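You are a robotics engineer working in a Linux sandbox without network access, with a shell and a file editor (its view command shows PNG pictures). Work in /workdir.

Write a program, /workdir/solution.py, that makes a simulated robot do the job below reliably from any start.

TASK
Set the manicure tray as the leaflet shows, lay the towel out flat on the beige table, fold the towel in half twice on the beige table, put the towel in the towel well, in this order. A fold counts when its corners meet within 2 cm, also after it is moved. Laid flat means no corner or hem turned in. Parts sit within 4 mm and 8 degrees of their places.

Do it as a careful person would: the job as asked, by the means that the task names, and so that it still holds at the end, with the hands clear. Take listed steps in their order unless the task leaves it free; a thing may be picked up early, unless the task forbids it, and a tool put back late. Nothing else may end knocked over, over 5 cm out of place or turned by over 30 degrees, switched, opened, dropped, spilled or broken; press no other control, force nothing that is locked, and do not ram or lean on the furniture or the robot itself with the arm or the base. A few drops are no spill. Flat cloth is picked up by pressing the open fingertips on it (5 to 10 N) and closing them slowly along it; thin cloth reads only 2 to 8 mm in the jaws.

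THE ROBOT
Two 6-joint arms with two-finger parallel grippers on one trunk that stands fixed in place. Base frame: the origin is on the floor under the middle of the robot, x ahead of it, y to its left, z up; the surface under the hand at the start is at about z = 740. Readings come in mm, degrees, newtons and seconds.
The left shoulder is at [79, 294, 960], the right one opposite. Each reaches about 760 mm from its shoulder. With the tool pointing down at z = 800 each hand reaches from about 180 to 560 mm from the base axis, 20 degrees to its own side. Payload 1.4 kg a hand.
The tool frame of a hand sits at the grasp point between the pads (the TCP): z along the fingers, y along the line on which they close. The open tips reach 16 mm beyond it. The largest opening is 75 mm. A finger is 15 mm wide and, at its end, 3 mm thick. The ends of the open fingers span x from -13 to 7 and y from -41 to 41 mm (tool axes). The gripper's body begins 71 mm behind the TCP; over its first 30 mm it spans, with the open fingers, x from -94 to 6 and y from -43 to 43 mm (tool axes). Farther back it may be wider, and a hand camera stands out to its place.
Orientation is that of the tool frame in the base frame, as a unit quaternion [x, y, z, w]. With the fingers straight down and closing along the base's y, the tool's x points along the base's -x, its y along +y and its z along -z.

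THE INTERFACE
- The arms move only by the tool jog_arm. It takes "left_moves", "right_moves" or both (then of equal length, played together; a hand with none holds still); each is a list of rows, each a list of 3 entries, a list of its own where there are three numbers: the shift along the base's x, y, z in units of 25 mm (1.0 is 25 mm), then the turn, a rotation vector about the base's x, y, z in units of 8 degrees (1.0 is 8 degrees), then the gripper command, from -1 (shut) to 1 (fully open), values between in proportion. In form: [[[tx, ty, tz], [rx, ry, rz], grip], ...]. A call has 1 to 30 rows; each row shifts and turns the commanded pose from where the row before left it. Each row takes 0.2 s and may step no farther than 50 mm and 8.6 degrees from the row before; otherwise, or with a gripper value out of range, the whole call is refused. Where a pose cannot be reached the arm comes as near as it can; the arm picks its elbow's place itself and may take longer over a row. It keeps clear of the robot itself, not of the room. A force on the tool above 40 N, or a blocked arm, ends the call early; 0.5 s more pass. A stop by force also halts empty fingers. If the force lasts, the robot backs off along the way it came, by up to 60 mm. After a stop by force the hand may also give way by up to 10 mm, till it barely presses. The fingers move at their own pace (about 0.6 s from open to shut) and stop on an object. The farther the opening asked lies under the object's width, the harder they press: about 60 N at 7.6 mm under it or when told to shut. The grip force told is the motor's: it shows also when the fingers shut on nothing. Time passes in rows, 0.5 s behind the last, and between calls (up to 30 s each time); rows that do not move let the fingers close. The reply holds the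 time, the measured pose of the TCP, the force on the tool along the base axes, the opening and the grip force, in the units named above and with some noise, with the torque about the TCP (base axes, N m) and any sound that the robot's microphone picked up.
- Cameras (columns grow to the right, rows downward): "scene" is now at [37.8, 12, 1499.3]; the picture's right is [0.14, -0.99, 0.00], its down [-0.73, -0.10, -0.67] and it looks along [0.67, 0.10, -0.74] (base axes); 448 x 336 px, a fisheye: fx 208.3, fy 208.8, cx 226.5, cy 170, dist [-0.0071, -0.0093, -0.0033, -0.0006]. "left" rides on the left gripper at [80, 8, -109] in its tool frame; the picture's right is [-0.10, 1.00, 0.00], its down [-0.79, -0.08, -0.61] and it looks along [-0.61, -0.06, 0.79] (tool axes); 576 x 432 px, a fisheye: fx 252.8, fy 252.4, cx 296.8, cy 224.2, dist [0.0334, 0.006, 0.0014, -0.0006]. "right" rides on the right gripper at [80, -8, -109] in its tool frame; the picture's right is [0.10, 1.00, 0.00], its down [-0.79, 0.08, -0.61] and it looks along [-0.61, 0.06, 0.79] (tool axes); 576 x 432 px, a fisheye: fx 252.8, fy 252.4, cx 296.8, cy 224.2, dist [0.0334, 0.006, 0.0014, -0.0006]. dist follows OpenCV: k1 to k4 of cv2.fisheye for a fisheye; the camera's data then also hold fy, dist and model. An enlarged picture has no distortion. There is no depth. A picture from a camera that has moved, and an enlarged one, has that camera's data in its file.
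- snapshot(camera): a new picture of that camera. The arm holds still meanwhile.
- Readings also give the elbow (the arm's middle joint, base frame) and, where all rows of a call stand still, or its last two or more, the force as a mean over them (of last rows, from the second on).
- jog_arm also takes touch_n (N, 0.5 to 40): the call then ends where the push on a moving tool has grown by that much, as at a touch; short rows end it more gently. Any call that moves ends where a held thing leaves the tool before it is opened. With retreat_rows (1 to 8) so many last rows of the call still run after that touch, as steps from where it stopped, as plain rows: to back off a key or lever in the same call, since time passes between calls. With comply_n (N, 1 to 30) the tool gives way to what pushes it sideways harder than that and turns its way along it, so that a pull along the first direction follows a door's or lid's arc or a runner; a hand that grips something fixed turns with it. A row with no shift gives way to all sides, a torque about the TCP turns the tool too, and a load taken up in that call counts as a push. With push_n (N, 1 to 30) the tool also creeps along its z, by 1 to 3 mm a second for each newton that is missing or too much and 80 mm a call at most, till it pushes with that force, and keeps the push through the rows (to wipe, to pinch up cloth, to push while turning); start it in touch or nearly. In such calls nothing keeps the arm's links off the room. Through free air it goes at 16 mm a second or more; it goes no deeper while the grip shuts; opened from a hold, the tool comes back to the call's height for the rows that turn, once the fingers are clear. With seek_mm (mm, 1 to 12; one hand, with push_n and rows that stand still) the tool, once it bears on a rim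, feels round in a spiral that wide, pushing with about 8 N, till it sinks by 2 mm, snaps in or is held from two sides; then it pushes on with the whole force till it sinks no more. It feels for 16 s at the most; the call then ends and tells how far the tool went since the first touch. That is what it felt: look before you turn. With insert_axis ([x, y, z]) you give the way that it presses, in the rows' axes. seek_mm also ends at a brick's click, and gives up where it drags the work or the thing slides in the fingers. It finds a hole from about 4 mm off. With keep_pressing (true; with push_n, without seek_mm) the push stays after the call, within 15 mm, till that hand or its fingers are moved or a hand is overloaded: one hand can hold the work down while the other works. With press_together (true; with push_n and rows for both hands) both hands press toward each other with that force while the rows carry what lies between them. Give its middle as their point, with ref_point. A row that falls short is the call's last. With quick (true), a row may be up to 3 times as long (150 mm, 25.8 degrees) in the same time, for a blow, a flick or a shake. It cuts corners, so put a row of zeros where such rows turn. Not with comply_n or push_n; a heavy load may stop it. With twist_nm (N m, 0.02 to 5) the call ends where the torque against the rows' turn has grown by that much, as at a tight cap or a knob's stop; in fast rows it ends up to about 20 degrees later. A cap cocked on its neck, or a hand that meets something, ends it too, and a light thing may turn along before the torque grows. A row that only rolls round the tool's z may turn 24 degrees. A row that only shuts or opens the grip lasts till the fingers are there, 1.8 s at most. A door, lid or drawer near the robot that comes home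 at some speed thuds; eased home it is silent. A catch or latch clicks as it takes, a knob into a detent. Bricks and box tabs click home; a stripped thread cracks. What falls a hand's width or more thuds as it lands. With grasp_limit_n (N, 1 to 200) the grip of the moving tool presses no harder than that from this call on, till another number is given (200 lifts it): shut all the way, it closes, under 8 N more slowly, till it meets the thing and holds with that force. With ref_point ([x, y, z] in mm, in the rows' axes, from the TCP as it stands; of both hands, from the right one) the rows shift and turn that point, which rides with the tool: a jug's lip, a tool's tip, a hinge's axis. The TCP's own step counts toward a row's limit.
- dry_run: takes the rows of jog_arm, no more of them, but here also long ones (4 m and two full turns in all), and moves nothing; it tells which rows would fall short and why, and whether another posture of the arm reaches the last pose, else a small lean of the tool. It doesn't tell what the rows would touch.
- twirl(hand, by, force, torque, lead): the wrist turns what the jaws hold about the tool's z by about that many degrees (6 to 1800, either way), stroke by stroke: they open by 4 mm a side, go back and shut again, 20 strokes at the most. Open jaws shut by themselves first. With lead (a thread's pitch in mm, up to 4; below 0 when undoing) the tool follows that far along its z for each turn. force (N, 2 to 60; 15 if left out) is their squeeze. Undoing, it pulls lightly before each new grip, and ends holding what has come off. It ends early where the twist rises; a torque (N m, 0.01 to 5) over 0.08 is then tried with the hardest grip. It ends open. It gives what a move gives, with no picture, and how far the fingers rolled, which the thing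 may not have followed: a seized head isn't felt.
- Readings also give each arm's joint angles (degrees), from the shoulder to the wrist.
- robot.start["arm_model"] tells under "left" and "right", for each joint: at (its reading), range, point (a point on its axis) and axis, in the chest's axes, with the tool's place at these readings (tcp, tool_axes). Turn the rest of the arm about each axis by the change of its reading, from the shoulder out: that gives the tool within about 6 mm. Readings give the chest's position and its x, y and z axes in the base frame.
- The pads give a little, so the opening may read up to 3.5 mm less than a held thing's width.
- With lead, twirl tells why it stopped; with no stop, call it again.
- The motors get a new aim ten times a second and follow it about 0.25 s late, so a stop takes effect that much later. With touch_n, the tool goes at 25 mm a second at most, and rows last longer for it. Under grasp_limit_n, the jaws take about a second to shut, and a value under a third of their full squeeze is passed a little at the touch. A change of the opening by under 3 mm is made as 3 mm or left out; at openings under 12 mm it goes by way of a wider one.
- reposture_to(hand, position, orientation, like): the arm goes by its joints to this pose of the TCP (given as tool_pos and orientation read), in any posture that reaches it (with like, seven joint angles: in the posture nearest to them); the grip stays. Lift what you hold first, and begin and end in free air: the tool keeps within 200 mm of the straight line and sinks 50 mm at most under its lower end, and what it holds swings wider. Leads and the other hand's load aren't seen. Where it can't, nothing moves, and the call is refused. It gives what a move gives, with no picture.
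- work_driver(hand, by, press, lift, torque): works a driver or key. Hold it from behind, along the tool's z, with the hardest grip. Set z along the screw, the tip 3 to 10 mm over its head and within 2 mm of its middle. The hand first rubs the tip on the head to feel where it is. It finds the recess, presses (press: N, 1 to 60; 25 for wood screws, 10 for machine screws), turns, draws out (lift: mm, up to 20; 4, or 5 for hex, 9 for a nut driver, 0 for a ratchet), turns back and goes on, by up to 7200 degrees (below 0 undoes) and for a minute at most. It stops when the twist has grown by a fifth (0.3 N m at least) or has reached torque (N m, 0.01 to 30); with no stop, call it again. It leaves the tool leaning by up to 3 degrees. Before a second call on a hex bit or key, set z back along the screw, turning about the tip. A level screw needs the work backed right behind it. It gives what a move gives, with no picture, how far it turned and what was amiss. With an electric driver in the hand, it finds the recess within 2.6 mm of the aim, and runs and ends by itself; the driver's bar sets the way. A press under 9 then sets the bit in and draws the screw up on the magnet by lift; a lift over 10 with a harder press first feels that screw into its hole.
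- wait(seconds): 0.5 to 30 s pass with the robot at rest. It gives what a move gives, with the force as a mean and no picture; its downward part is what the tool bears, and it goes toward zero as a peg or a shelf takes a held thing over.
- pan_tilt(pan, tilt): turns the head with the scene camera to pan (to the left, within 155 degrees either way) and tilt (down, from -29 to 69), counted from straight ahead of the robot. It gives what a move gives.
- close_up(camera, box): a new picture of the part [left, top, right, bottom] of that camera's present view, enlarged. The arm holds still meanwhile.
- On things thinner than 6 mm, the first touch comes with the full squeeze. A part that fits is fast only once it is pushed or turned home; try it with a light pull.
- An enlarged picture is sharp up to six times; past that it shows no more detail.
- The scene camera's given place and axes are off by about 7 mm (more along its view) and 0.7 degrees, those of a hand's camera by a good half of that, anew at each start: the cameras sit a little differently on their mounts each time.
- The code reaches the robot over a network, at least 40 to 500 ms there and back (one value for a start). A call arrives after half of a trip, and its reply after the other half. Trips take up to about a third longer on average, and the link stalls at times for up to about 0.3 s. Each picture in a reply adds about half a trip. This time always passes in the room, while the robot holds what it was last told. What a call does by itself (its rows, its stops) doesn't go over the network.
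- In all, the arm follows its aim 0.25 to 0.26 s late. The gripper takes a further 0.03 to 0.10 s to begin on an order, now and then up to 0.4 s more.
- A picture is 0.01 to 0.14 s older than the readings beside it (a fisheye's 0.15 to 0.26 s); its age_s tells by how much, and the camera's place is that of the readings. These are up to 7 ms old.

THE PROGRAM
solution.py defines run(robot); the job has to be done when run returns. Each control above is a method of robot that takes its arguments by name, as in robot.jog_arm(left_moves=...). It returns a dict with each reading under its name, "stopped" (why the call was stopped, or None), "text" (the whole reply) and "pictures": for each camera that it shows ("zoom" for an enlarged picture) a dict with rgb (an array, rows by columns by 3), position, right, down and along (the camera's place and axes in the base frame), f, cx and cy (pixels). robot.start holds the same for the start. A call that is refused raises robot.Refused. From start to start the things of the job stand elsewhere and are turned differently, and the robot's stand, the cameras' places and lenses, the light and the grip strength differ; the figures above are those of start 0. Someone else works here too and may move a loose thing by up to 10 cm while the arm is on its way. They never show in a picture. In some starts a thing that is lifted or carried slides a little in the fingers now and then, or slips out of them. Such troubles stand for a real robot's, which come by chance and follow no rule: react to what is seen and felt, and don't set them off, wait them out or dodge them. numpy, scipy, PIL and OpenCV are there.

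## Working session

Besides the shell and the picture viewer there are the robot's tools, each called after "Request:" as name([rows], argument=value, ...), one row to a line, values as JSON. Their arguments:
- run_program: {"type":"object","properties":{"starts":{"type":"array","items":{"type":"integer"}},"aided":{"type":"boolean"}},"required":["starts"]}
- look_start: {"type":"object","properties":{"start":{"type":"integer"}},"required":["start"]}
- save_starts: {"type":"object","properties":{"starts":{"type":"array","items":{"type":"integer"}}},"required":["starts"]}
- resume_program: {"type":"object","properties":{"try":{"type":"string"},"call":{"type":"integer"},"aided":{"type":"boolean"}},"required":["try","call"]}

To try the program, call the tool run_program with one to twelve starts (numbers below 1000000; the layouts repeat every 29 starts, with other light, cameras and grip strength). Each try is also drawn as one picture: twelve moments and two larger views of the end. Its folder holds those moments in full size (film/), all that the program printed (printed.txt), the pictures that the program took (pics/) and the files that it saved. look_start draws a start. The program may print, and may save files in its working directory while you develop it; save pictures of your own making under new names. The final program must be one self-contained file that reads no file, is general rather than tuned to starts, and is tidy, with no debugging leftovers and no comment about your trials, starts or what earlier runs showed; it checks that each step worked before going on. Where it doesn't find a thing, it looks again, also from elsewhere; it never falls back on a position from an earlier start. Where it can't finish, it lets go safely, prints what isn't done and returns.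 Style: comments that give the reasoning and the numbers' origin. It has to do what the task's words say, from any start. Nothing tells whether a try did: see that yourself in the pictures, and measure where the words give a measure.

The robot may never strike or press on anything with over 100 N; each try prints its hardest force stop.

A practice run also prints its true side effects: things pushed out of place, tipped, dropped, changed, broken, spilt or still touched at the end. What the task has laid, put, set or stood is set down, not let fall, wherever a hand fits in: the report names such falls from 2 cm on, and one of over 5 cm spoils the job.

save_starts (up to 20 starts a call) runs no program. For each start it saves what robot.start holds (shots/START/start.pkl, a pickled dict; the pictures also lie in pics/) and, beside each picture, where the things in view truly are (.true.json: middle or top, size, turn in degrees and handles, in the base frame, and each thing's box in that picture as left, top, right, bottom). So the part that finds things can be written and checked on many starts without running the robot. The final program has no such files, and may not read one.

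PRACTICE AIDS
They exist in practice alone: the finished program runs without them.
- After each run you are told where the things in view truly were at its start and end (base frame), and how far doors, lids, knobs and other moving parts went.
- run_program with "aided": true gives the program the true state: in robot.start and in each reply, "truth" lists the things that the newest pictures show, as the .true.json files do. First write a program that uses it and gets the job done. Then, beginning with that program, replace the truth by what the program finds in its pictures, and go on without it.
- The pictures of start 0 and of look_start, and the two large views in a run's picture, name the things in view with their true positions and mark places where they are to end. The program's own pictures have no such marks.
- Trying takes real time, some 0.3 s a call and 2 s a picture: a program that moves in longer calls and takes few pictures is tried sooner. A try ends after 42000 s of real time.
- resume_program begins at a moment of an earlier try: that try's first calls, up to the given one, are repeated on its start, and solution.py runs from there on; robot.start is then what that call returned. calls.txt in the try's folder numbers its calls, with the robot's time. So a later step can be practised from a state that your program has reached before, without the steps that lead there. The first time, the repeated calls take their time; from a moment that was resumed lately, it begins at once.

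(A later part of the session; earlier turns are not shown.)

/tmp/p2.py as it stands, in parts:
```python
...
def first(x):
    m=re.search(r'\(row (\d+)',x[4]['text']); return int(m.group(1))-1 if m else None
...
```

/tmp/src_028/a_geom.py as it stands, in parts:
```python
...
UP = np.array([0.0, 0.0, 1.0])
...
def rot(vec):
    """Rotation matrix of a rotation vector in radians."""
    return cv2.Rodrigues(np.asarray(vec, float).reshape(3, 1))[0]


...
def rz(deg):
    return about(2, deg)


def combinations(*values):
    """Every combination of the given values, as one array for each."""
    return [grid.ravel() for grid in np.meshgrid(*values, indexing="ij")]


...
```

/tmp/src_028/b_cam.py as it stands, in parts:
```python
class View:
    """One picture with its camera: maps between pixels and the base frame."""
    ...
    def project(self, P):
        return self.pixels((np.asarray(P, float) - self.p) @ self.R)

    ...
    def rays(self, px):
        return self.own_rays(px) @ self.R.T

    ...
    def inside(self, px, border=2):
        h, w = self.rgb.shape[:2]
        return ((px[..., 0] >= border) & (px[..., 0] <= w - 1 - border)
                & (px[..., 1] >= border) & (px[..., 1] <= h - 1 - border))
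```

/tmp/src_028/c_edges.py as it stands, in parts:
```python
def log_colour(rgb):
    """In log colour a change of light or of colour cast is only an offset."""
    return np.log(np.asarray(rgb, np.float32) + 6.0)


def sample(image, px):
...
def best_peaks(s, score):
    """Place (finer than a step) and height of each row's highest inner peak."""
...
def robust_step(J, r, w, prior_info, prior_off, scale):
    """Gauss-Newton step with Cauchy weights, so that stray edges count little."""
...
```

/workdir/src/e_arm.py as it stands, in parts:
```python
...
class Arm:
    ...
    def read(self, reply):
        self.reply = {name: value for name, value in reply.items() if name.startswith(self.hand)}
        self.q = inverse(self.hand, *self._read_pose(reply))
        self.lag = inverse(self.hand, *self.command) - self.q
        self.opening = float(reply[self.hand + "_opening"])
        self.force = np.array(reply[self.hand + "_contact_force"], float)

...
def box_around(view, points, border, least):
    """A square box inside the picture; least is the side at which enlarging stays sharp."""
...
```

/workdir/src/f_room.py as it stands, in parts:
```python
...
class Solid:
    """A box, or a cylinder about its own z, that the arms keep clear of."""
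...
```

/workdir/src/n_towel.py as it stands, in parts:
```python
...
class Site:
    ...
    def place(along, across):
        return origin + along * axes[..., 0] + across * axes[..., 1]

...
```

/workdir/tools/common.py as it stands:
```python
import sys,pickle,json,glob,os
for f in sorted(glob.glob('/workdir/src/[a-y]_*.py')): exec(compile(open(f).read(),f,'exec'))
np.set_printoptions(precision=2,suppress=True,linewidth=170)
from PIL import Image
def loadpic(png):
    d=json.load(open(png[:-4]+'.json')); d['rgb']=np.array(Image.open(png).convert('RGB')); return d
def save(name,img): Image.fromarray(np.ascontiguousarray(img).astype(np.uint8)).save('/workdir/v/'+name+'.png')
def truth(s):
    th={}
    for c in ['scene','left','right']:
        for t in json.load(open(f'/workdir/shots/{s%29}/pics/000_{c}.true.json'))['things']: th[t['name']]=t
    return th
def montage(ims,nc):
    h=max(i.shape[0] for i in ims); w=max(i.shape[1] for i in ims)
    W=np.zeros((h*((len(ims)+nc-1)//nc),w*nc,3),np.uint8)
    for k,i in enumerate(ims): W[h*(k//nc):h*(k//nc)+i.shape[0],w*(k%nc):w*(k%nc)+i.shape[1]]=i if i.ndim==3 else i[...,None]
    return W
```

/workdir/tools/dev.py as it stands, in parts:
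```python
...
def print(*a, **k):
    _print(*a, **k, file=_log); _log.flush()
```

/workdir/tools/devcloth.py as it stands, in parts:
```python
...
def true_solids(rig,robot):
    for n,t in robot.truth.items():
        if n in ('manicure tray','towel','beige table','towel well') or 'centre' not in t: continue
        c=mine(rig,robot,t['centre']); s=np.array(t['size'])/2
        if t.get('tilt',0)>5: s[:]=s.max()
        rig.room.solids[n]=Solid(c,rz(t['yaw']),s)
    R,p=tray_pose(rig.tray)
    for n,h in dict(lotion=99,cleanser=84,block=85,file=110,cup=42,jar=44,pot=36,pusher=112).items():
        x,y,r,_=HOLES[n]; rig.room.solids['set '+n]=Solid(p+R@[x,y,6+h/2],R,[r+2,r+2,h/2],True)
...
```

View /workdir/v/m.png

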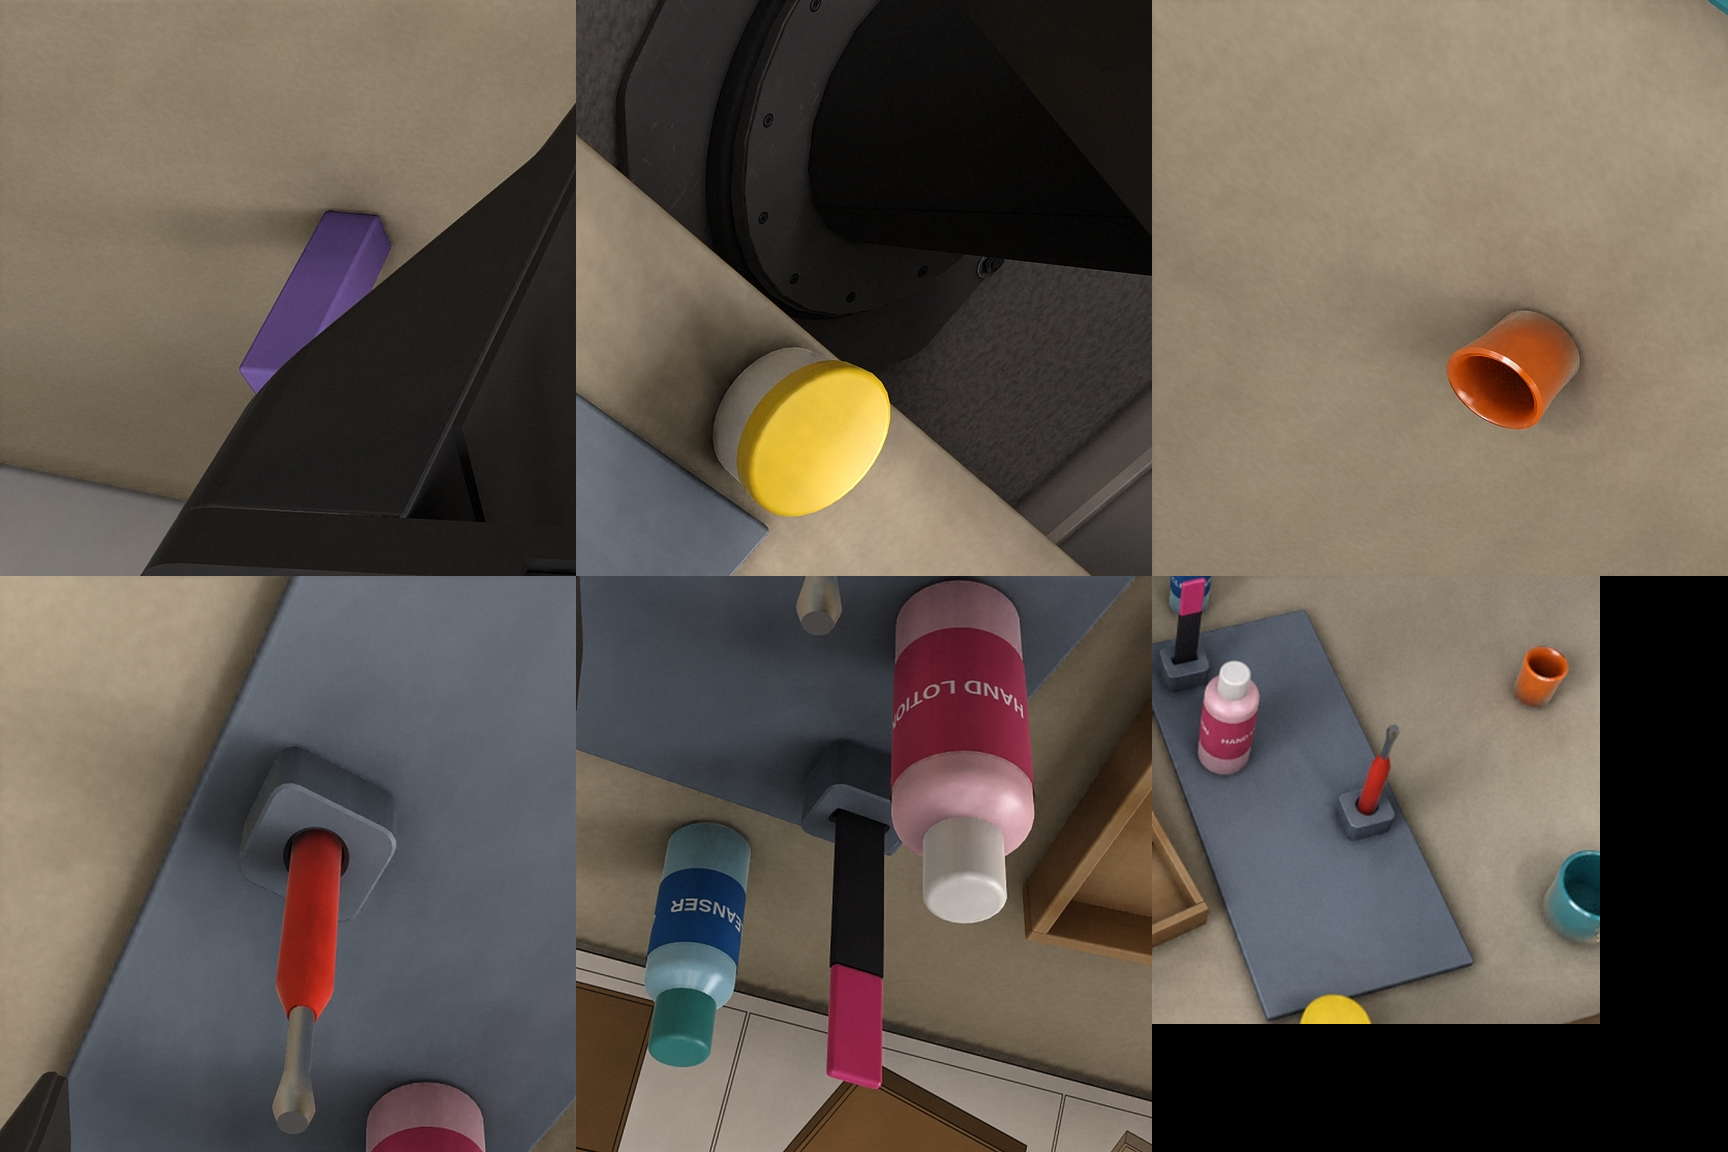

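```bash
cd /workdir; cat > /tmp/a.py <<'E'
exec(open('tools/common.py').read())
def cmp(w,z):
    w,z=View(w),View(z); g=np.dstack(np.meshgrid(np.arange(20,z.rgb.shape[1]-20,8.),np.arange(20,z.rgb.shape[0]-20,8.)))
    px=w.project(z.p+300*z.rays(g)); a=sample(log_colour(cv2.blur(w.rgb,(3,3))),px); b=sample(log_colour(cv2.blur(z.rgb,(9,9))),g)
    ok=a.mean(2)>4.2; print(np.median((b-a)[ok],0),end=' ')
for s in (0,2,7,25):
    pics=pickle.load(open(f'runs/018_start{s}/head.pkl','rb'))[0]
    for p in pics[1:]: cmp(pics[0],p)
    print()
L=lambda n: loadpic(f'runs/007_start4/pics/{n}.png')
for k in range(15,23): cmp(L('014_right'),L('%03d_zoom'%k))
print()
for k in range(25,31): cmp(L('024_right'),L('%03d_zoom'%k))
E
python /tmp/a.py
```

```text
Traceback (most recent call last):
  File "/tmp/a.py", line 8, in <module>
    for p in pics[1:]: cmp(pics[0],p)
                       ~~~^^^^^^^^^^^
  File "/tmp/a.py", line 3, in cmp
    w,z=View(w),View(z); g=np.dstack(np.meshgrid(np.arange(20,z.rgb.shape[1]-20,8.),np.arange(20,z.rgb.shape[0]-20,8.)))
        ~~~~^^^
  File "/workdir/src/b_cam.py", line 8, in __init__
    self.p = np.array(pic["position"], float)
                      ~~~^^^^^^^^^^^^
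KeyError: 'position'
```

```bash
cd /workdir; cat >> tools/common.py <<'E'
def asview(d):
    if 'position' in d: return View(d)
    v=object.__new__(View); v.__dict__.update(d); return v
E
sed -i 's/w,z=View(w),View(z)/w,z=asview(w),asview(z)/' /tmp/a.py; python /tmp/a.py
```

```text
[0.02 0.03 0.03] [0.03 0.03 0.03] [0.02 0.02 0.02] [0.02 0.02 0.01] [-0.01 -0.01 -0.01] 
[-0.01 -0.01 -0.01] [-0.01 -0.01 -0.01] [0.01 0.01 0.01] [0. 0. 0.] [-0. -0. -0.] 
[0.03 0.03 0.03] [0.02 0.02 0.02] [0.01 0.01 0.01] [0.01 0.01 0.01] [-0.   -0.01 -0.01] 
[0.02 0.02 0.02] [0.01 0.01 0.01] [0.03 0.04 0.03] [0.04 0.04 0.04] [0.04 0.04 0.04] 
[0.06 0.06 0.07] [-0.01 -0.01 -0.02] [-0.02 -0.02 -0.02] [-0.05 -0.05 -0.05] [-0.07 -0.07 -0.08] [0.01 0.01 0.  ] [-0.07 -0.07 -0.07] [-0.03 -0.03 -0.03] 
[0.06 0.06 0.06] [ 0. -0. -0.] [-0.01 -0.02 -0.02] [0.11 0.11 0.11] [0.01 0.01 0.01] [0.07 0.07 0.07] 
```

```bash
cd /workdir; cat > src/h_part.py <<'E'


# Paints, read off close-ups against white in the table's light: log(red / green),
# log(blue / green), and the least and the greatest log brightness.
PAINTS = {
    "magenta": (1.1, 0.55, -1.2, 0.4), "pink": (0.25, 0.11, -0.7, 1.0), "white": (0.0, 0.0, -0.5, 1.2),
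    "blue": (-0.9, 0.6, -1.6, 0.1), "sky": (-0.32, 0.11, -0.7, 0.9), "teal": (-0.85, 0.03, -2.0, 0.3),
    "purple": (0.2, 0.55, -1.2, 0.5), "black": (0.0, 0.1, -3.0, -1.2), "yellow": (0.13, -0.95, -0.5, 0.8),
    "red": (1.27, -0.22, -1.2, 0.2), "orange": (0.85, -1.0, -1.9, 0.2), "slate": (-0.12, 0.17, -1.1, 0.1)}
TABLE_TINT = np.array([0.05, 0.0, -0.15])


def likeness(colours, paints):
    """How well log colours match paints, from 0 to 1. Gloss and blur change the depth of a hue, but not its kind."""
    chroma, hue, light = colours[..., ::2] - colours[..., 1:2], paints[..., :2], colours.mean(-1)
    size = np.linalg.norm(hue, axis=-1)
    depth = np.clip((chroma * hue).sum(-1) / (size ** 2 + 1e-6), 0.65, 1.45)
    off = np.sum((chroma - depth[..., None] * hue) ** 2, -1) / (0.055 + 0.12 * size) ** 2
    beyond = np.maximum(np.maximum(paints[..., 2] - light, light - paints[..., 3]), 0) / 0.2
    return np.exp(-0.5 * (off + beyond ** 2))


class Shape:
    """A thing's form in its own axes: the origin under its foot, z up along it.

    Bands are (height, half width, paint below) from the foot up. The section is round, or with depth
    a rectangle that is so many times as deep as wide. grips are heights at which the pads may hold it."""

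    def __init__(self, bands, key=None, grips=(), depth=None, glossy=False):
        self.z, self.r = np.array([band[:2] for band in bands], float).T
        self.height, self.key, self.grips, self.depth = self.z[-1], key, grips, depth
        self.half = self.r.max() * np.array([1.0, depth or 1.0])
        turn = np.radians(np.arange(0, 360, 9))
        section = np.c_[np.cos(turn), np.sin(turn)] if depth is None else np.array([[1, -1], [1, 1], [-1, 1], [-1, -1]]) * [1, depth]
        rings = np.array([np.c_[r * section, np.full(len(section), z)] for z, r in zip(np.r_[0, self.z, self.height], np.r_[0, self.r, 0])])
        onward = np.roll(rings, -1, 1)
        normals = np.cross(onward[1:] - rings[:-1], rings[1:] - onward[:-1])
        normals /= np.linalg.norm(normals, axis=-1, keepdims=True)
        paints = np.array([PAINTS[band[2]] for band in bands + bands[-1:]])
        samples = []
        for k in range(1, len(rings) - 1):
            for i in range(len(section)):
                # An edge runs round the ring, and another one up from it; the face on its left comes first.
                edges = [(rings[k, i], onward[k, i], (k, i), (k - 1, i)), (rings[k, i], rings[k + 1, i], (k, i - 1), (k, i))]
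                for a, b, left, right in edges[:2 - (k == len(rings) - 2)]:
                    length = np.linalg.norm(b - a)
                    count = int(length / (3.5 + self.half[0] / 20)) + 1
                    # At a grazing angle a glossy side shows the table's colour, so there only the top rim counts fully.
                    weight = length / count * (0.3 if glossy and a[2] < self.height else 1.0)
                    samples += [np.r_[a + (b - a) * (j + 0.5) / count, (b - a) / length, normals[left], normals[right],
                                      paints[left[0]], paints[right[0]], weight] for j in range(count)]
        self.points, self.along, *self.normals, left, right, self.weights = np.split(np.array(samples), [3, 6, 9, 12, 16, 20], 1)
        self.paints = left, right

    def edges(self, eye):
        """The outline and the borders between paints as seen from eye: points, their
        way along, the way out of the paint across the line of sight, that paint, and weights."""
        sight = eye - self.points
        left, right = ((normal * sight).sum(1) > 0 for normal in self.normals)
        shown = (left != right) | left & (self.paints[0] != self.paints[1]).any(1)
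        points, along, left = self.points[shown], self.along[shown], left[shown, None]
        sight = sight[shown] / np.linalg.norm(sight[shown], axis=1, keepdims=True)
        out = np.cross(along, sight) * np.where(left, 1, -1)
        size = np.linalg.norm(out, axis=1)
        # One part of the thing may hide another.
        way = points[:, None] + sight[:, None] * np.arange(1.5, 45, 3)[:, None]
        wide = np.hypot(way[..., 0], way[..., 1]) if self.depth is None else np.abs(way[..., :2] / [1, self.depth]).max(-1)
        free = (wide > np.interp(way[..., 2], self.z, self.r, 0, 0) - 0.5).all(1) & (size > 0.2)
        columns = points, along, out / (size[:, None] + 1e-9), np.where(left, *(p[shown] for p in self.paints)), self.weights[shown, 0] * size
        return [column[free] for column in columns]


# Measured in close-ups. A key is the paint that a part is looked for by, and the height of that paint's middle.
SHAPES = {
    "cleanser": Shape([(0, 13.5, "sky"), (2, 15, "sky"), (19, 15, "sky"), (48, 15, "blue"), (59, 15, "sky"), (67, 9, "sky"),
                       (67, 8.5, "sky"), (83, 8.5, "teal"), (84, 7.5, "teal")], ("blue", 34), (38, 48)),
    "lotion": Shape([(0, 16.5, "pink"), (2, 18, "pink"), (20, 18, "pink"), (58, 18, "magenta"), (72, 18, "pink"), (81, 10, "pink"),
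                     (81, 9.5, "pink"), (98, 9.5, "white"), (99, 8.5, "white")], ("magenta", 39), (45, 60)),
    "file": Shape([(0, 8, "black"), (75, 8, "black"), (110, 8, "magenta")], ("magenta", 92), (60, 75, 92), 0.25),
    "block": Shape([(0, 12.3, "purple"), (85, 12.3, "purple")], ("purple", 42), (42, 56, 70), 1.0),
    "jar": Shape([(0, 18.5, "white"), (2, 20, "white"), (33, 20, "white"), (33, 21, "yellow"), (43, 21, "yellow"),
                  (44, 20, "yellow")], ("yellow", 41), (36,)),
    "cup": Shape([(0, 21.5, "teal"), (2, 23, "teal"), (42, 24.3, "teal")], ("teal", 32), (34,), glossy=True),
    "pusher": Shape([(0, 5, "red"), (2, 6, "red"), (68, 6, "red"), (78, 3.5, "red"), (78, 2.5, "red"), (100, 2.5, "white"),
                     (106, 4, "white"), (112, 2.7, "white")], ("red", 45), (45, 57)),
    "pot": Shape([(0, 12, "orange"), (2, 13, "orange"), (36, 15.2, "orange")], ("orange", 22), (30,), glossy=True)}


class Sight:
    """A view in colours that don't depend on the light. Its camera may be off by doubt mm.

    fingers, (a view, a mask in it), tells where the gripper is in the way."""

    def __init__(self, view, table, doubt, fingers=None):
        self.view, self.doubt, self.fingers = view, doubt, fingers
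        self.image = cv2.GaussianBlur(log_colour(view.rgb), (0, 0), 0.7) - (table - TABLE_TINT).astype(np.float32)
        self.maps = {}

    def shows(self, points):
        shown = self.view.inside(self.view.project(points), 3)
        return shown & (sample(self.fingers[1], self.fingers[0].project(points)) < 0.1) if self.fingers else shown

    def match(self, paint, points):
        """How much each of these points looks like the paint."""
        if paint not in self.maps:
            self.maps[paint] = cv2.GaussianBlur(likeness(self.image, np.float32(paint)), (0, 0), 1.0)
        return sample(self.maps[paint], self.view.project(points))

    def measure(self, thing, shift, reach):
        """Looks across each edge of the thing, reach mm either way, for the place where its paint ends.

        Gives the edges, their ways out, by how many mm the paint ends farther out, how clearly, and weights."""
        points, along, out, paints, weights = thing.edges(self.view.p - shift)
        shown = self.shows(points + shift)
        if shown.sum() < 6:
            return np.zeros((0, 3)), np.zeros((0, 3)), np.zeros(0), np.zeros(0), np.zeros(0)
        points, along, out, paints, weights = (column[shown] for column in (points, along, out, paints, weights))
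        pixel = np.linalg.norm(points.mean(0) - self.view.p) / self.view.f[0]
        step = max(0.6 * pixel, reach / 12, 0.25)
        s = step * np.arange(-int(reach / step) - 4, int(reach / step) + 5)
        across = (points + shift)[:, None] + s[:, None] * out[:, None]
        colours = np.mean([sample(self.image, self.view.project(across + mm * along[:, None])) for mm in (-0.8, 0, 0.8)], 0)
        like, light = likeness(colours, paints[:, None]), np.exp(colours)
        change = np.linalg.norm(light[:, 4:-2] - light[:, 2:-4], axis=2) / light.mean((1, 2))[:, None]
        clear = like[:, :-6] * (1 - like[:, 6:])
        off, _ = best_peaks(s[3:-3], np.sqrt(change) * ndimage.maximum_filter1d(clear, 3) * np.exp(-0.5 * (s[3:-3] / reach) ** 2))
        clear = clear[np.arange(len(off)), np.round((off - s[3]) / step).astype(int)]
        return points, out, off, clear * self.shows(points + shift + off[:, None] * out), weights / (1 + pixel ** 2)


def spread(axes, mm, degrees):
    """Information matrix of a pose that may be off by so much along and about these axes."""
    axes = np.kron(np.eye(2), axes)
    return axes @ np.diag(np.r_[np.ones(3) * mm, np.ones(3) * np.radians(degrees)] ** -2) @ axes.T


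class Thing:
    """A shape at a place. Its quality is the share of its edges that pictures bear out."""

    def __init__(self, shape, p, R, quality=0.0):
        self.shape, self.p, self.R, self.quality = shape, np.array(p, float), R, quality

    @property
    def middle(self):
        return self.at(self.shape.height / 2)

    @property
    def tilt(self):
        return math.degrees(math.acos(np.clip(self.R[2, 2], -1, 1)))

    def at(self, height):
        return self.p + height * self.R[:, 2]

    def corners(self):
        a, b = self.shape.half
        return np.transpose(combinations([-a, a], [-b, b], [0, self.shape.height])) @ self.R.T + self.p

    def solid(self):
        # Thin things are thickened, or they could slip between the points that stand for a finger.
        return Solid(self.middle, self.R, np.r_[np.maximum(self.shape.half, 6), self.shape.height / 2], self.shape.depth is None)

    def edges(self, eye):
        points, along, out, paints, weights = self.shape.edges((eye - self.p) @ self.R)
        return points @ self.R.T + self.p, along @ self.R.T, out @ self.R.T, paints, weights

    def scan(self, sights, shifts, mm):
        """For each shift of the thing, how well its paints lie mm inside its edges and not mm outside."""
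        score, total = np.zeros(len(shifts)), np.full(len(shifts), 1e-6)
        for sight in sights:
            points, _, out, paints, weights = (column[::3] for column in self.edges(sight.view.p - shifts.mean(0)))
            for paint in set(map(tuple, paints)):
                same = (paints == paint).all(1)
                moved = points[same] + shifts[:, None]
                weight = sight.shows(moved) * weights[same]
                score += (weight * (sight.match(paint, moved - mm * out[same]) - sight.match(paint, moved + mm * out[same]))).sum(1)
                total += weight.sum(1)
        return score / np.maximum(total, 0.4 * total.max())

    def fitted(self, sights, prior, reaches=(8, 5, 3, 2, 1.5)):
        """The thing moved on to its edges in these sights; each camera may shift across its view meanwhile."""
        thing, count = Thing(self.shape, self.p, self.R), len(sights)
        info, moved = np.diag(np.r_[np.zeros(6), np.repeat([sight.doubt ** -2 for sight in sights], 2)]), np.zeros(6 + 2 * count)
        info[:6, :6] = prior
        for reach in reaches:
            rows = []
            for k, sight in enumerate(sights):
                across = sight.view.R[:, :2]
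                points, out, *found = sight.measure(thing, across @ moved[6 + 2 * k:8 + 2 * k], reach)
                rows.append((np.c_[out, np.cross(points - thing.middle, out), np.kron(np.eye(count)[k], out @ across)], *found))
            J, off, clear, weights = map(np.concatenate, zip(*rows))
            if len(J) < 6:
                return Thing(self.shape, self.p, self.R)
            # Neighbouring edges err together: 15 mm of edge count as one measure, good to 0.4 mm.
            d, _, left = robust_step(J, off, clear * weights / 15 / 0.4 ** 2, info, moved, max(0.7, reach / 2))
            moved += d
            R = rot(d[3:6]) @ thing.R
            thing = Thing(self.shape, thing.middle + d[:3] - R[:, 2] * self.shape.height / 2, R,
                          (clear * weights * np.exp(-left ** 2)).sum() / weights.sum())
        return thing
E
cat >> tools/common.py <<'E'
def overlay(im,view,thing,col=(0,255,0)):
    for x,y in view.project(thing.edges(view.p)[0]): cv2.circle(im,(int(x*16),int(y*16)),10,col,-1,cv2.LINE_AA,4)
    return im
def crop(im,view,thing,size=380,border=14):
    b=box_around(view,thing.corners(),border,30); return cv2.resize(im[max(b[1],0):b[3],max(b[0],0):b[2]],(size,size),interpolation=cv2.INTER_CUBIC)
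NAMES=dict(cleanser='cleanser bottle',lotion='hand lotion bottle',file='salon file',block='shine block',jar='cuticle cream jar',cup='soaking cup',pusher='cuticle pusher',pot='dappen pot')
E
cat > /tmp/a.py <<'E'
exec(open('tools/common.py').read())
L=lambda n: View(loadpic(f'runs/007_start4/pics/{n}.png'))
tr=truth(4); ims=[]
for n,pic,tab in (('lotion','025_zoom',0),('cleanser','026_zoom',0),('file','032_zoom',0),('block','027_zoom',0),('jar','028_zoom',0),('cup','018_zoom',0),('pusher','030_zoom',0),('pot','020_zoom',0)):
    v=L(pic); table=log_colour(np.median(L('029_zoom').rgb.reshape(-1,3),0)); s=Sight(v,table,0.01); t=tr[NAMES[n]]; sh=SHAPES[n]
    th=Thing(sh,np.array(t['centre'])-UP*sh.height/2,rz(t['yaw']))
    g=np.transpose(combinations(np.arange(-60,61,3.),np.arange(-60,61,3.),[0.]))
    t0=time.time(); sc=th.scan([s],g,2.0); th.p+=g[sc.argmax()]; t1=time.time()
    f=th.fitted([s],spread(np.eye(3),15,8),(8,5,3,2,2,1.5,1.5))
    print(n,'scan %.2f'%sc.max(),g[sc.argmax()],'q %.2f'%f.quality,f.p-th.p,'tilt %.1f'%f.tilt,'%.2f %.2f'%(t1-t0,time.time()-t1))
    ims.append(crop(overlay(v.rgb.copy(),v,f),v,f,480))
save('m',montage(ims,4))
E
python /tmp/a.py
```

```text
lotion scan 0.59 [21.  9.  0.] q 0.62 [-8.67 -3.98 12.71] tilt 3.7 0.08 0.02
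cleanser scan 0.58 [39.  9.  0.] q 0.60 [-17.44  -4.97   7.08] tilt 5.7 0.08 0.01
file scan 0.74 [27.  9.  0.] q 0.63 [3.19 1.09 0.49] tilt 0.6 0.05 0.01
block scan 0.62 [27. -3.  0.] q 0.66 [-7.14  1.87  5.7 ] tilt 1.8 0.03 0.01
jar scan 0.46 [15. 12.  0.] q 0.37 [  0.19   4.52 -13.21] tilt 11.9 0.05 0.01
cup scan 0.60 [15. -3.  0.] q 0.75 [-3.79  1.27  3.74] tilt 1.2 0.03 0.01
pusher scan 0.56 [15.  9.  0.] q 0.59 [3.62 1.64 8.75] tilt 7.7 0.06 0.01
pot scan 0.69 [24. -9.  0.] q 0.64 [-10.62   0.98   6.31] tilt 1.5 0.03 0.01
```

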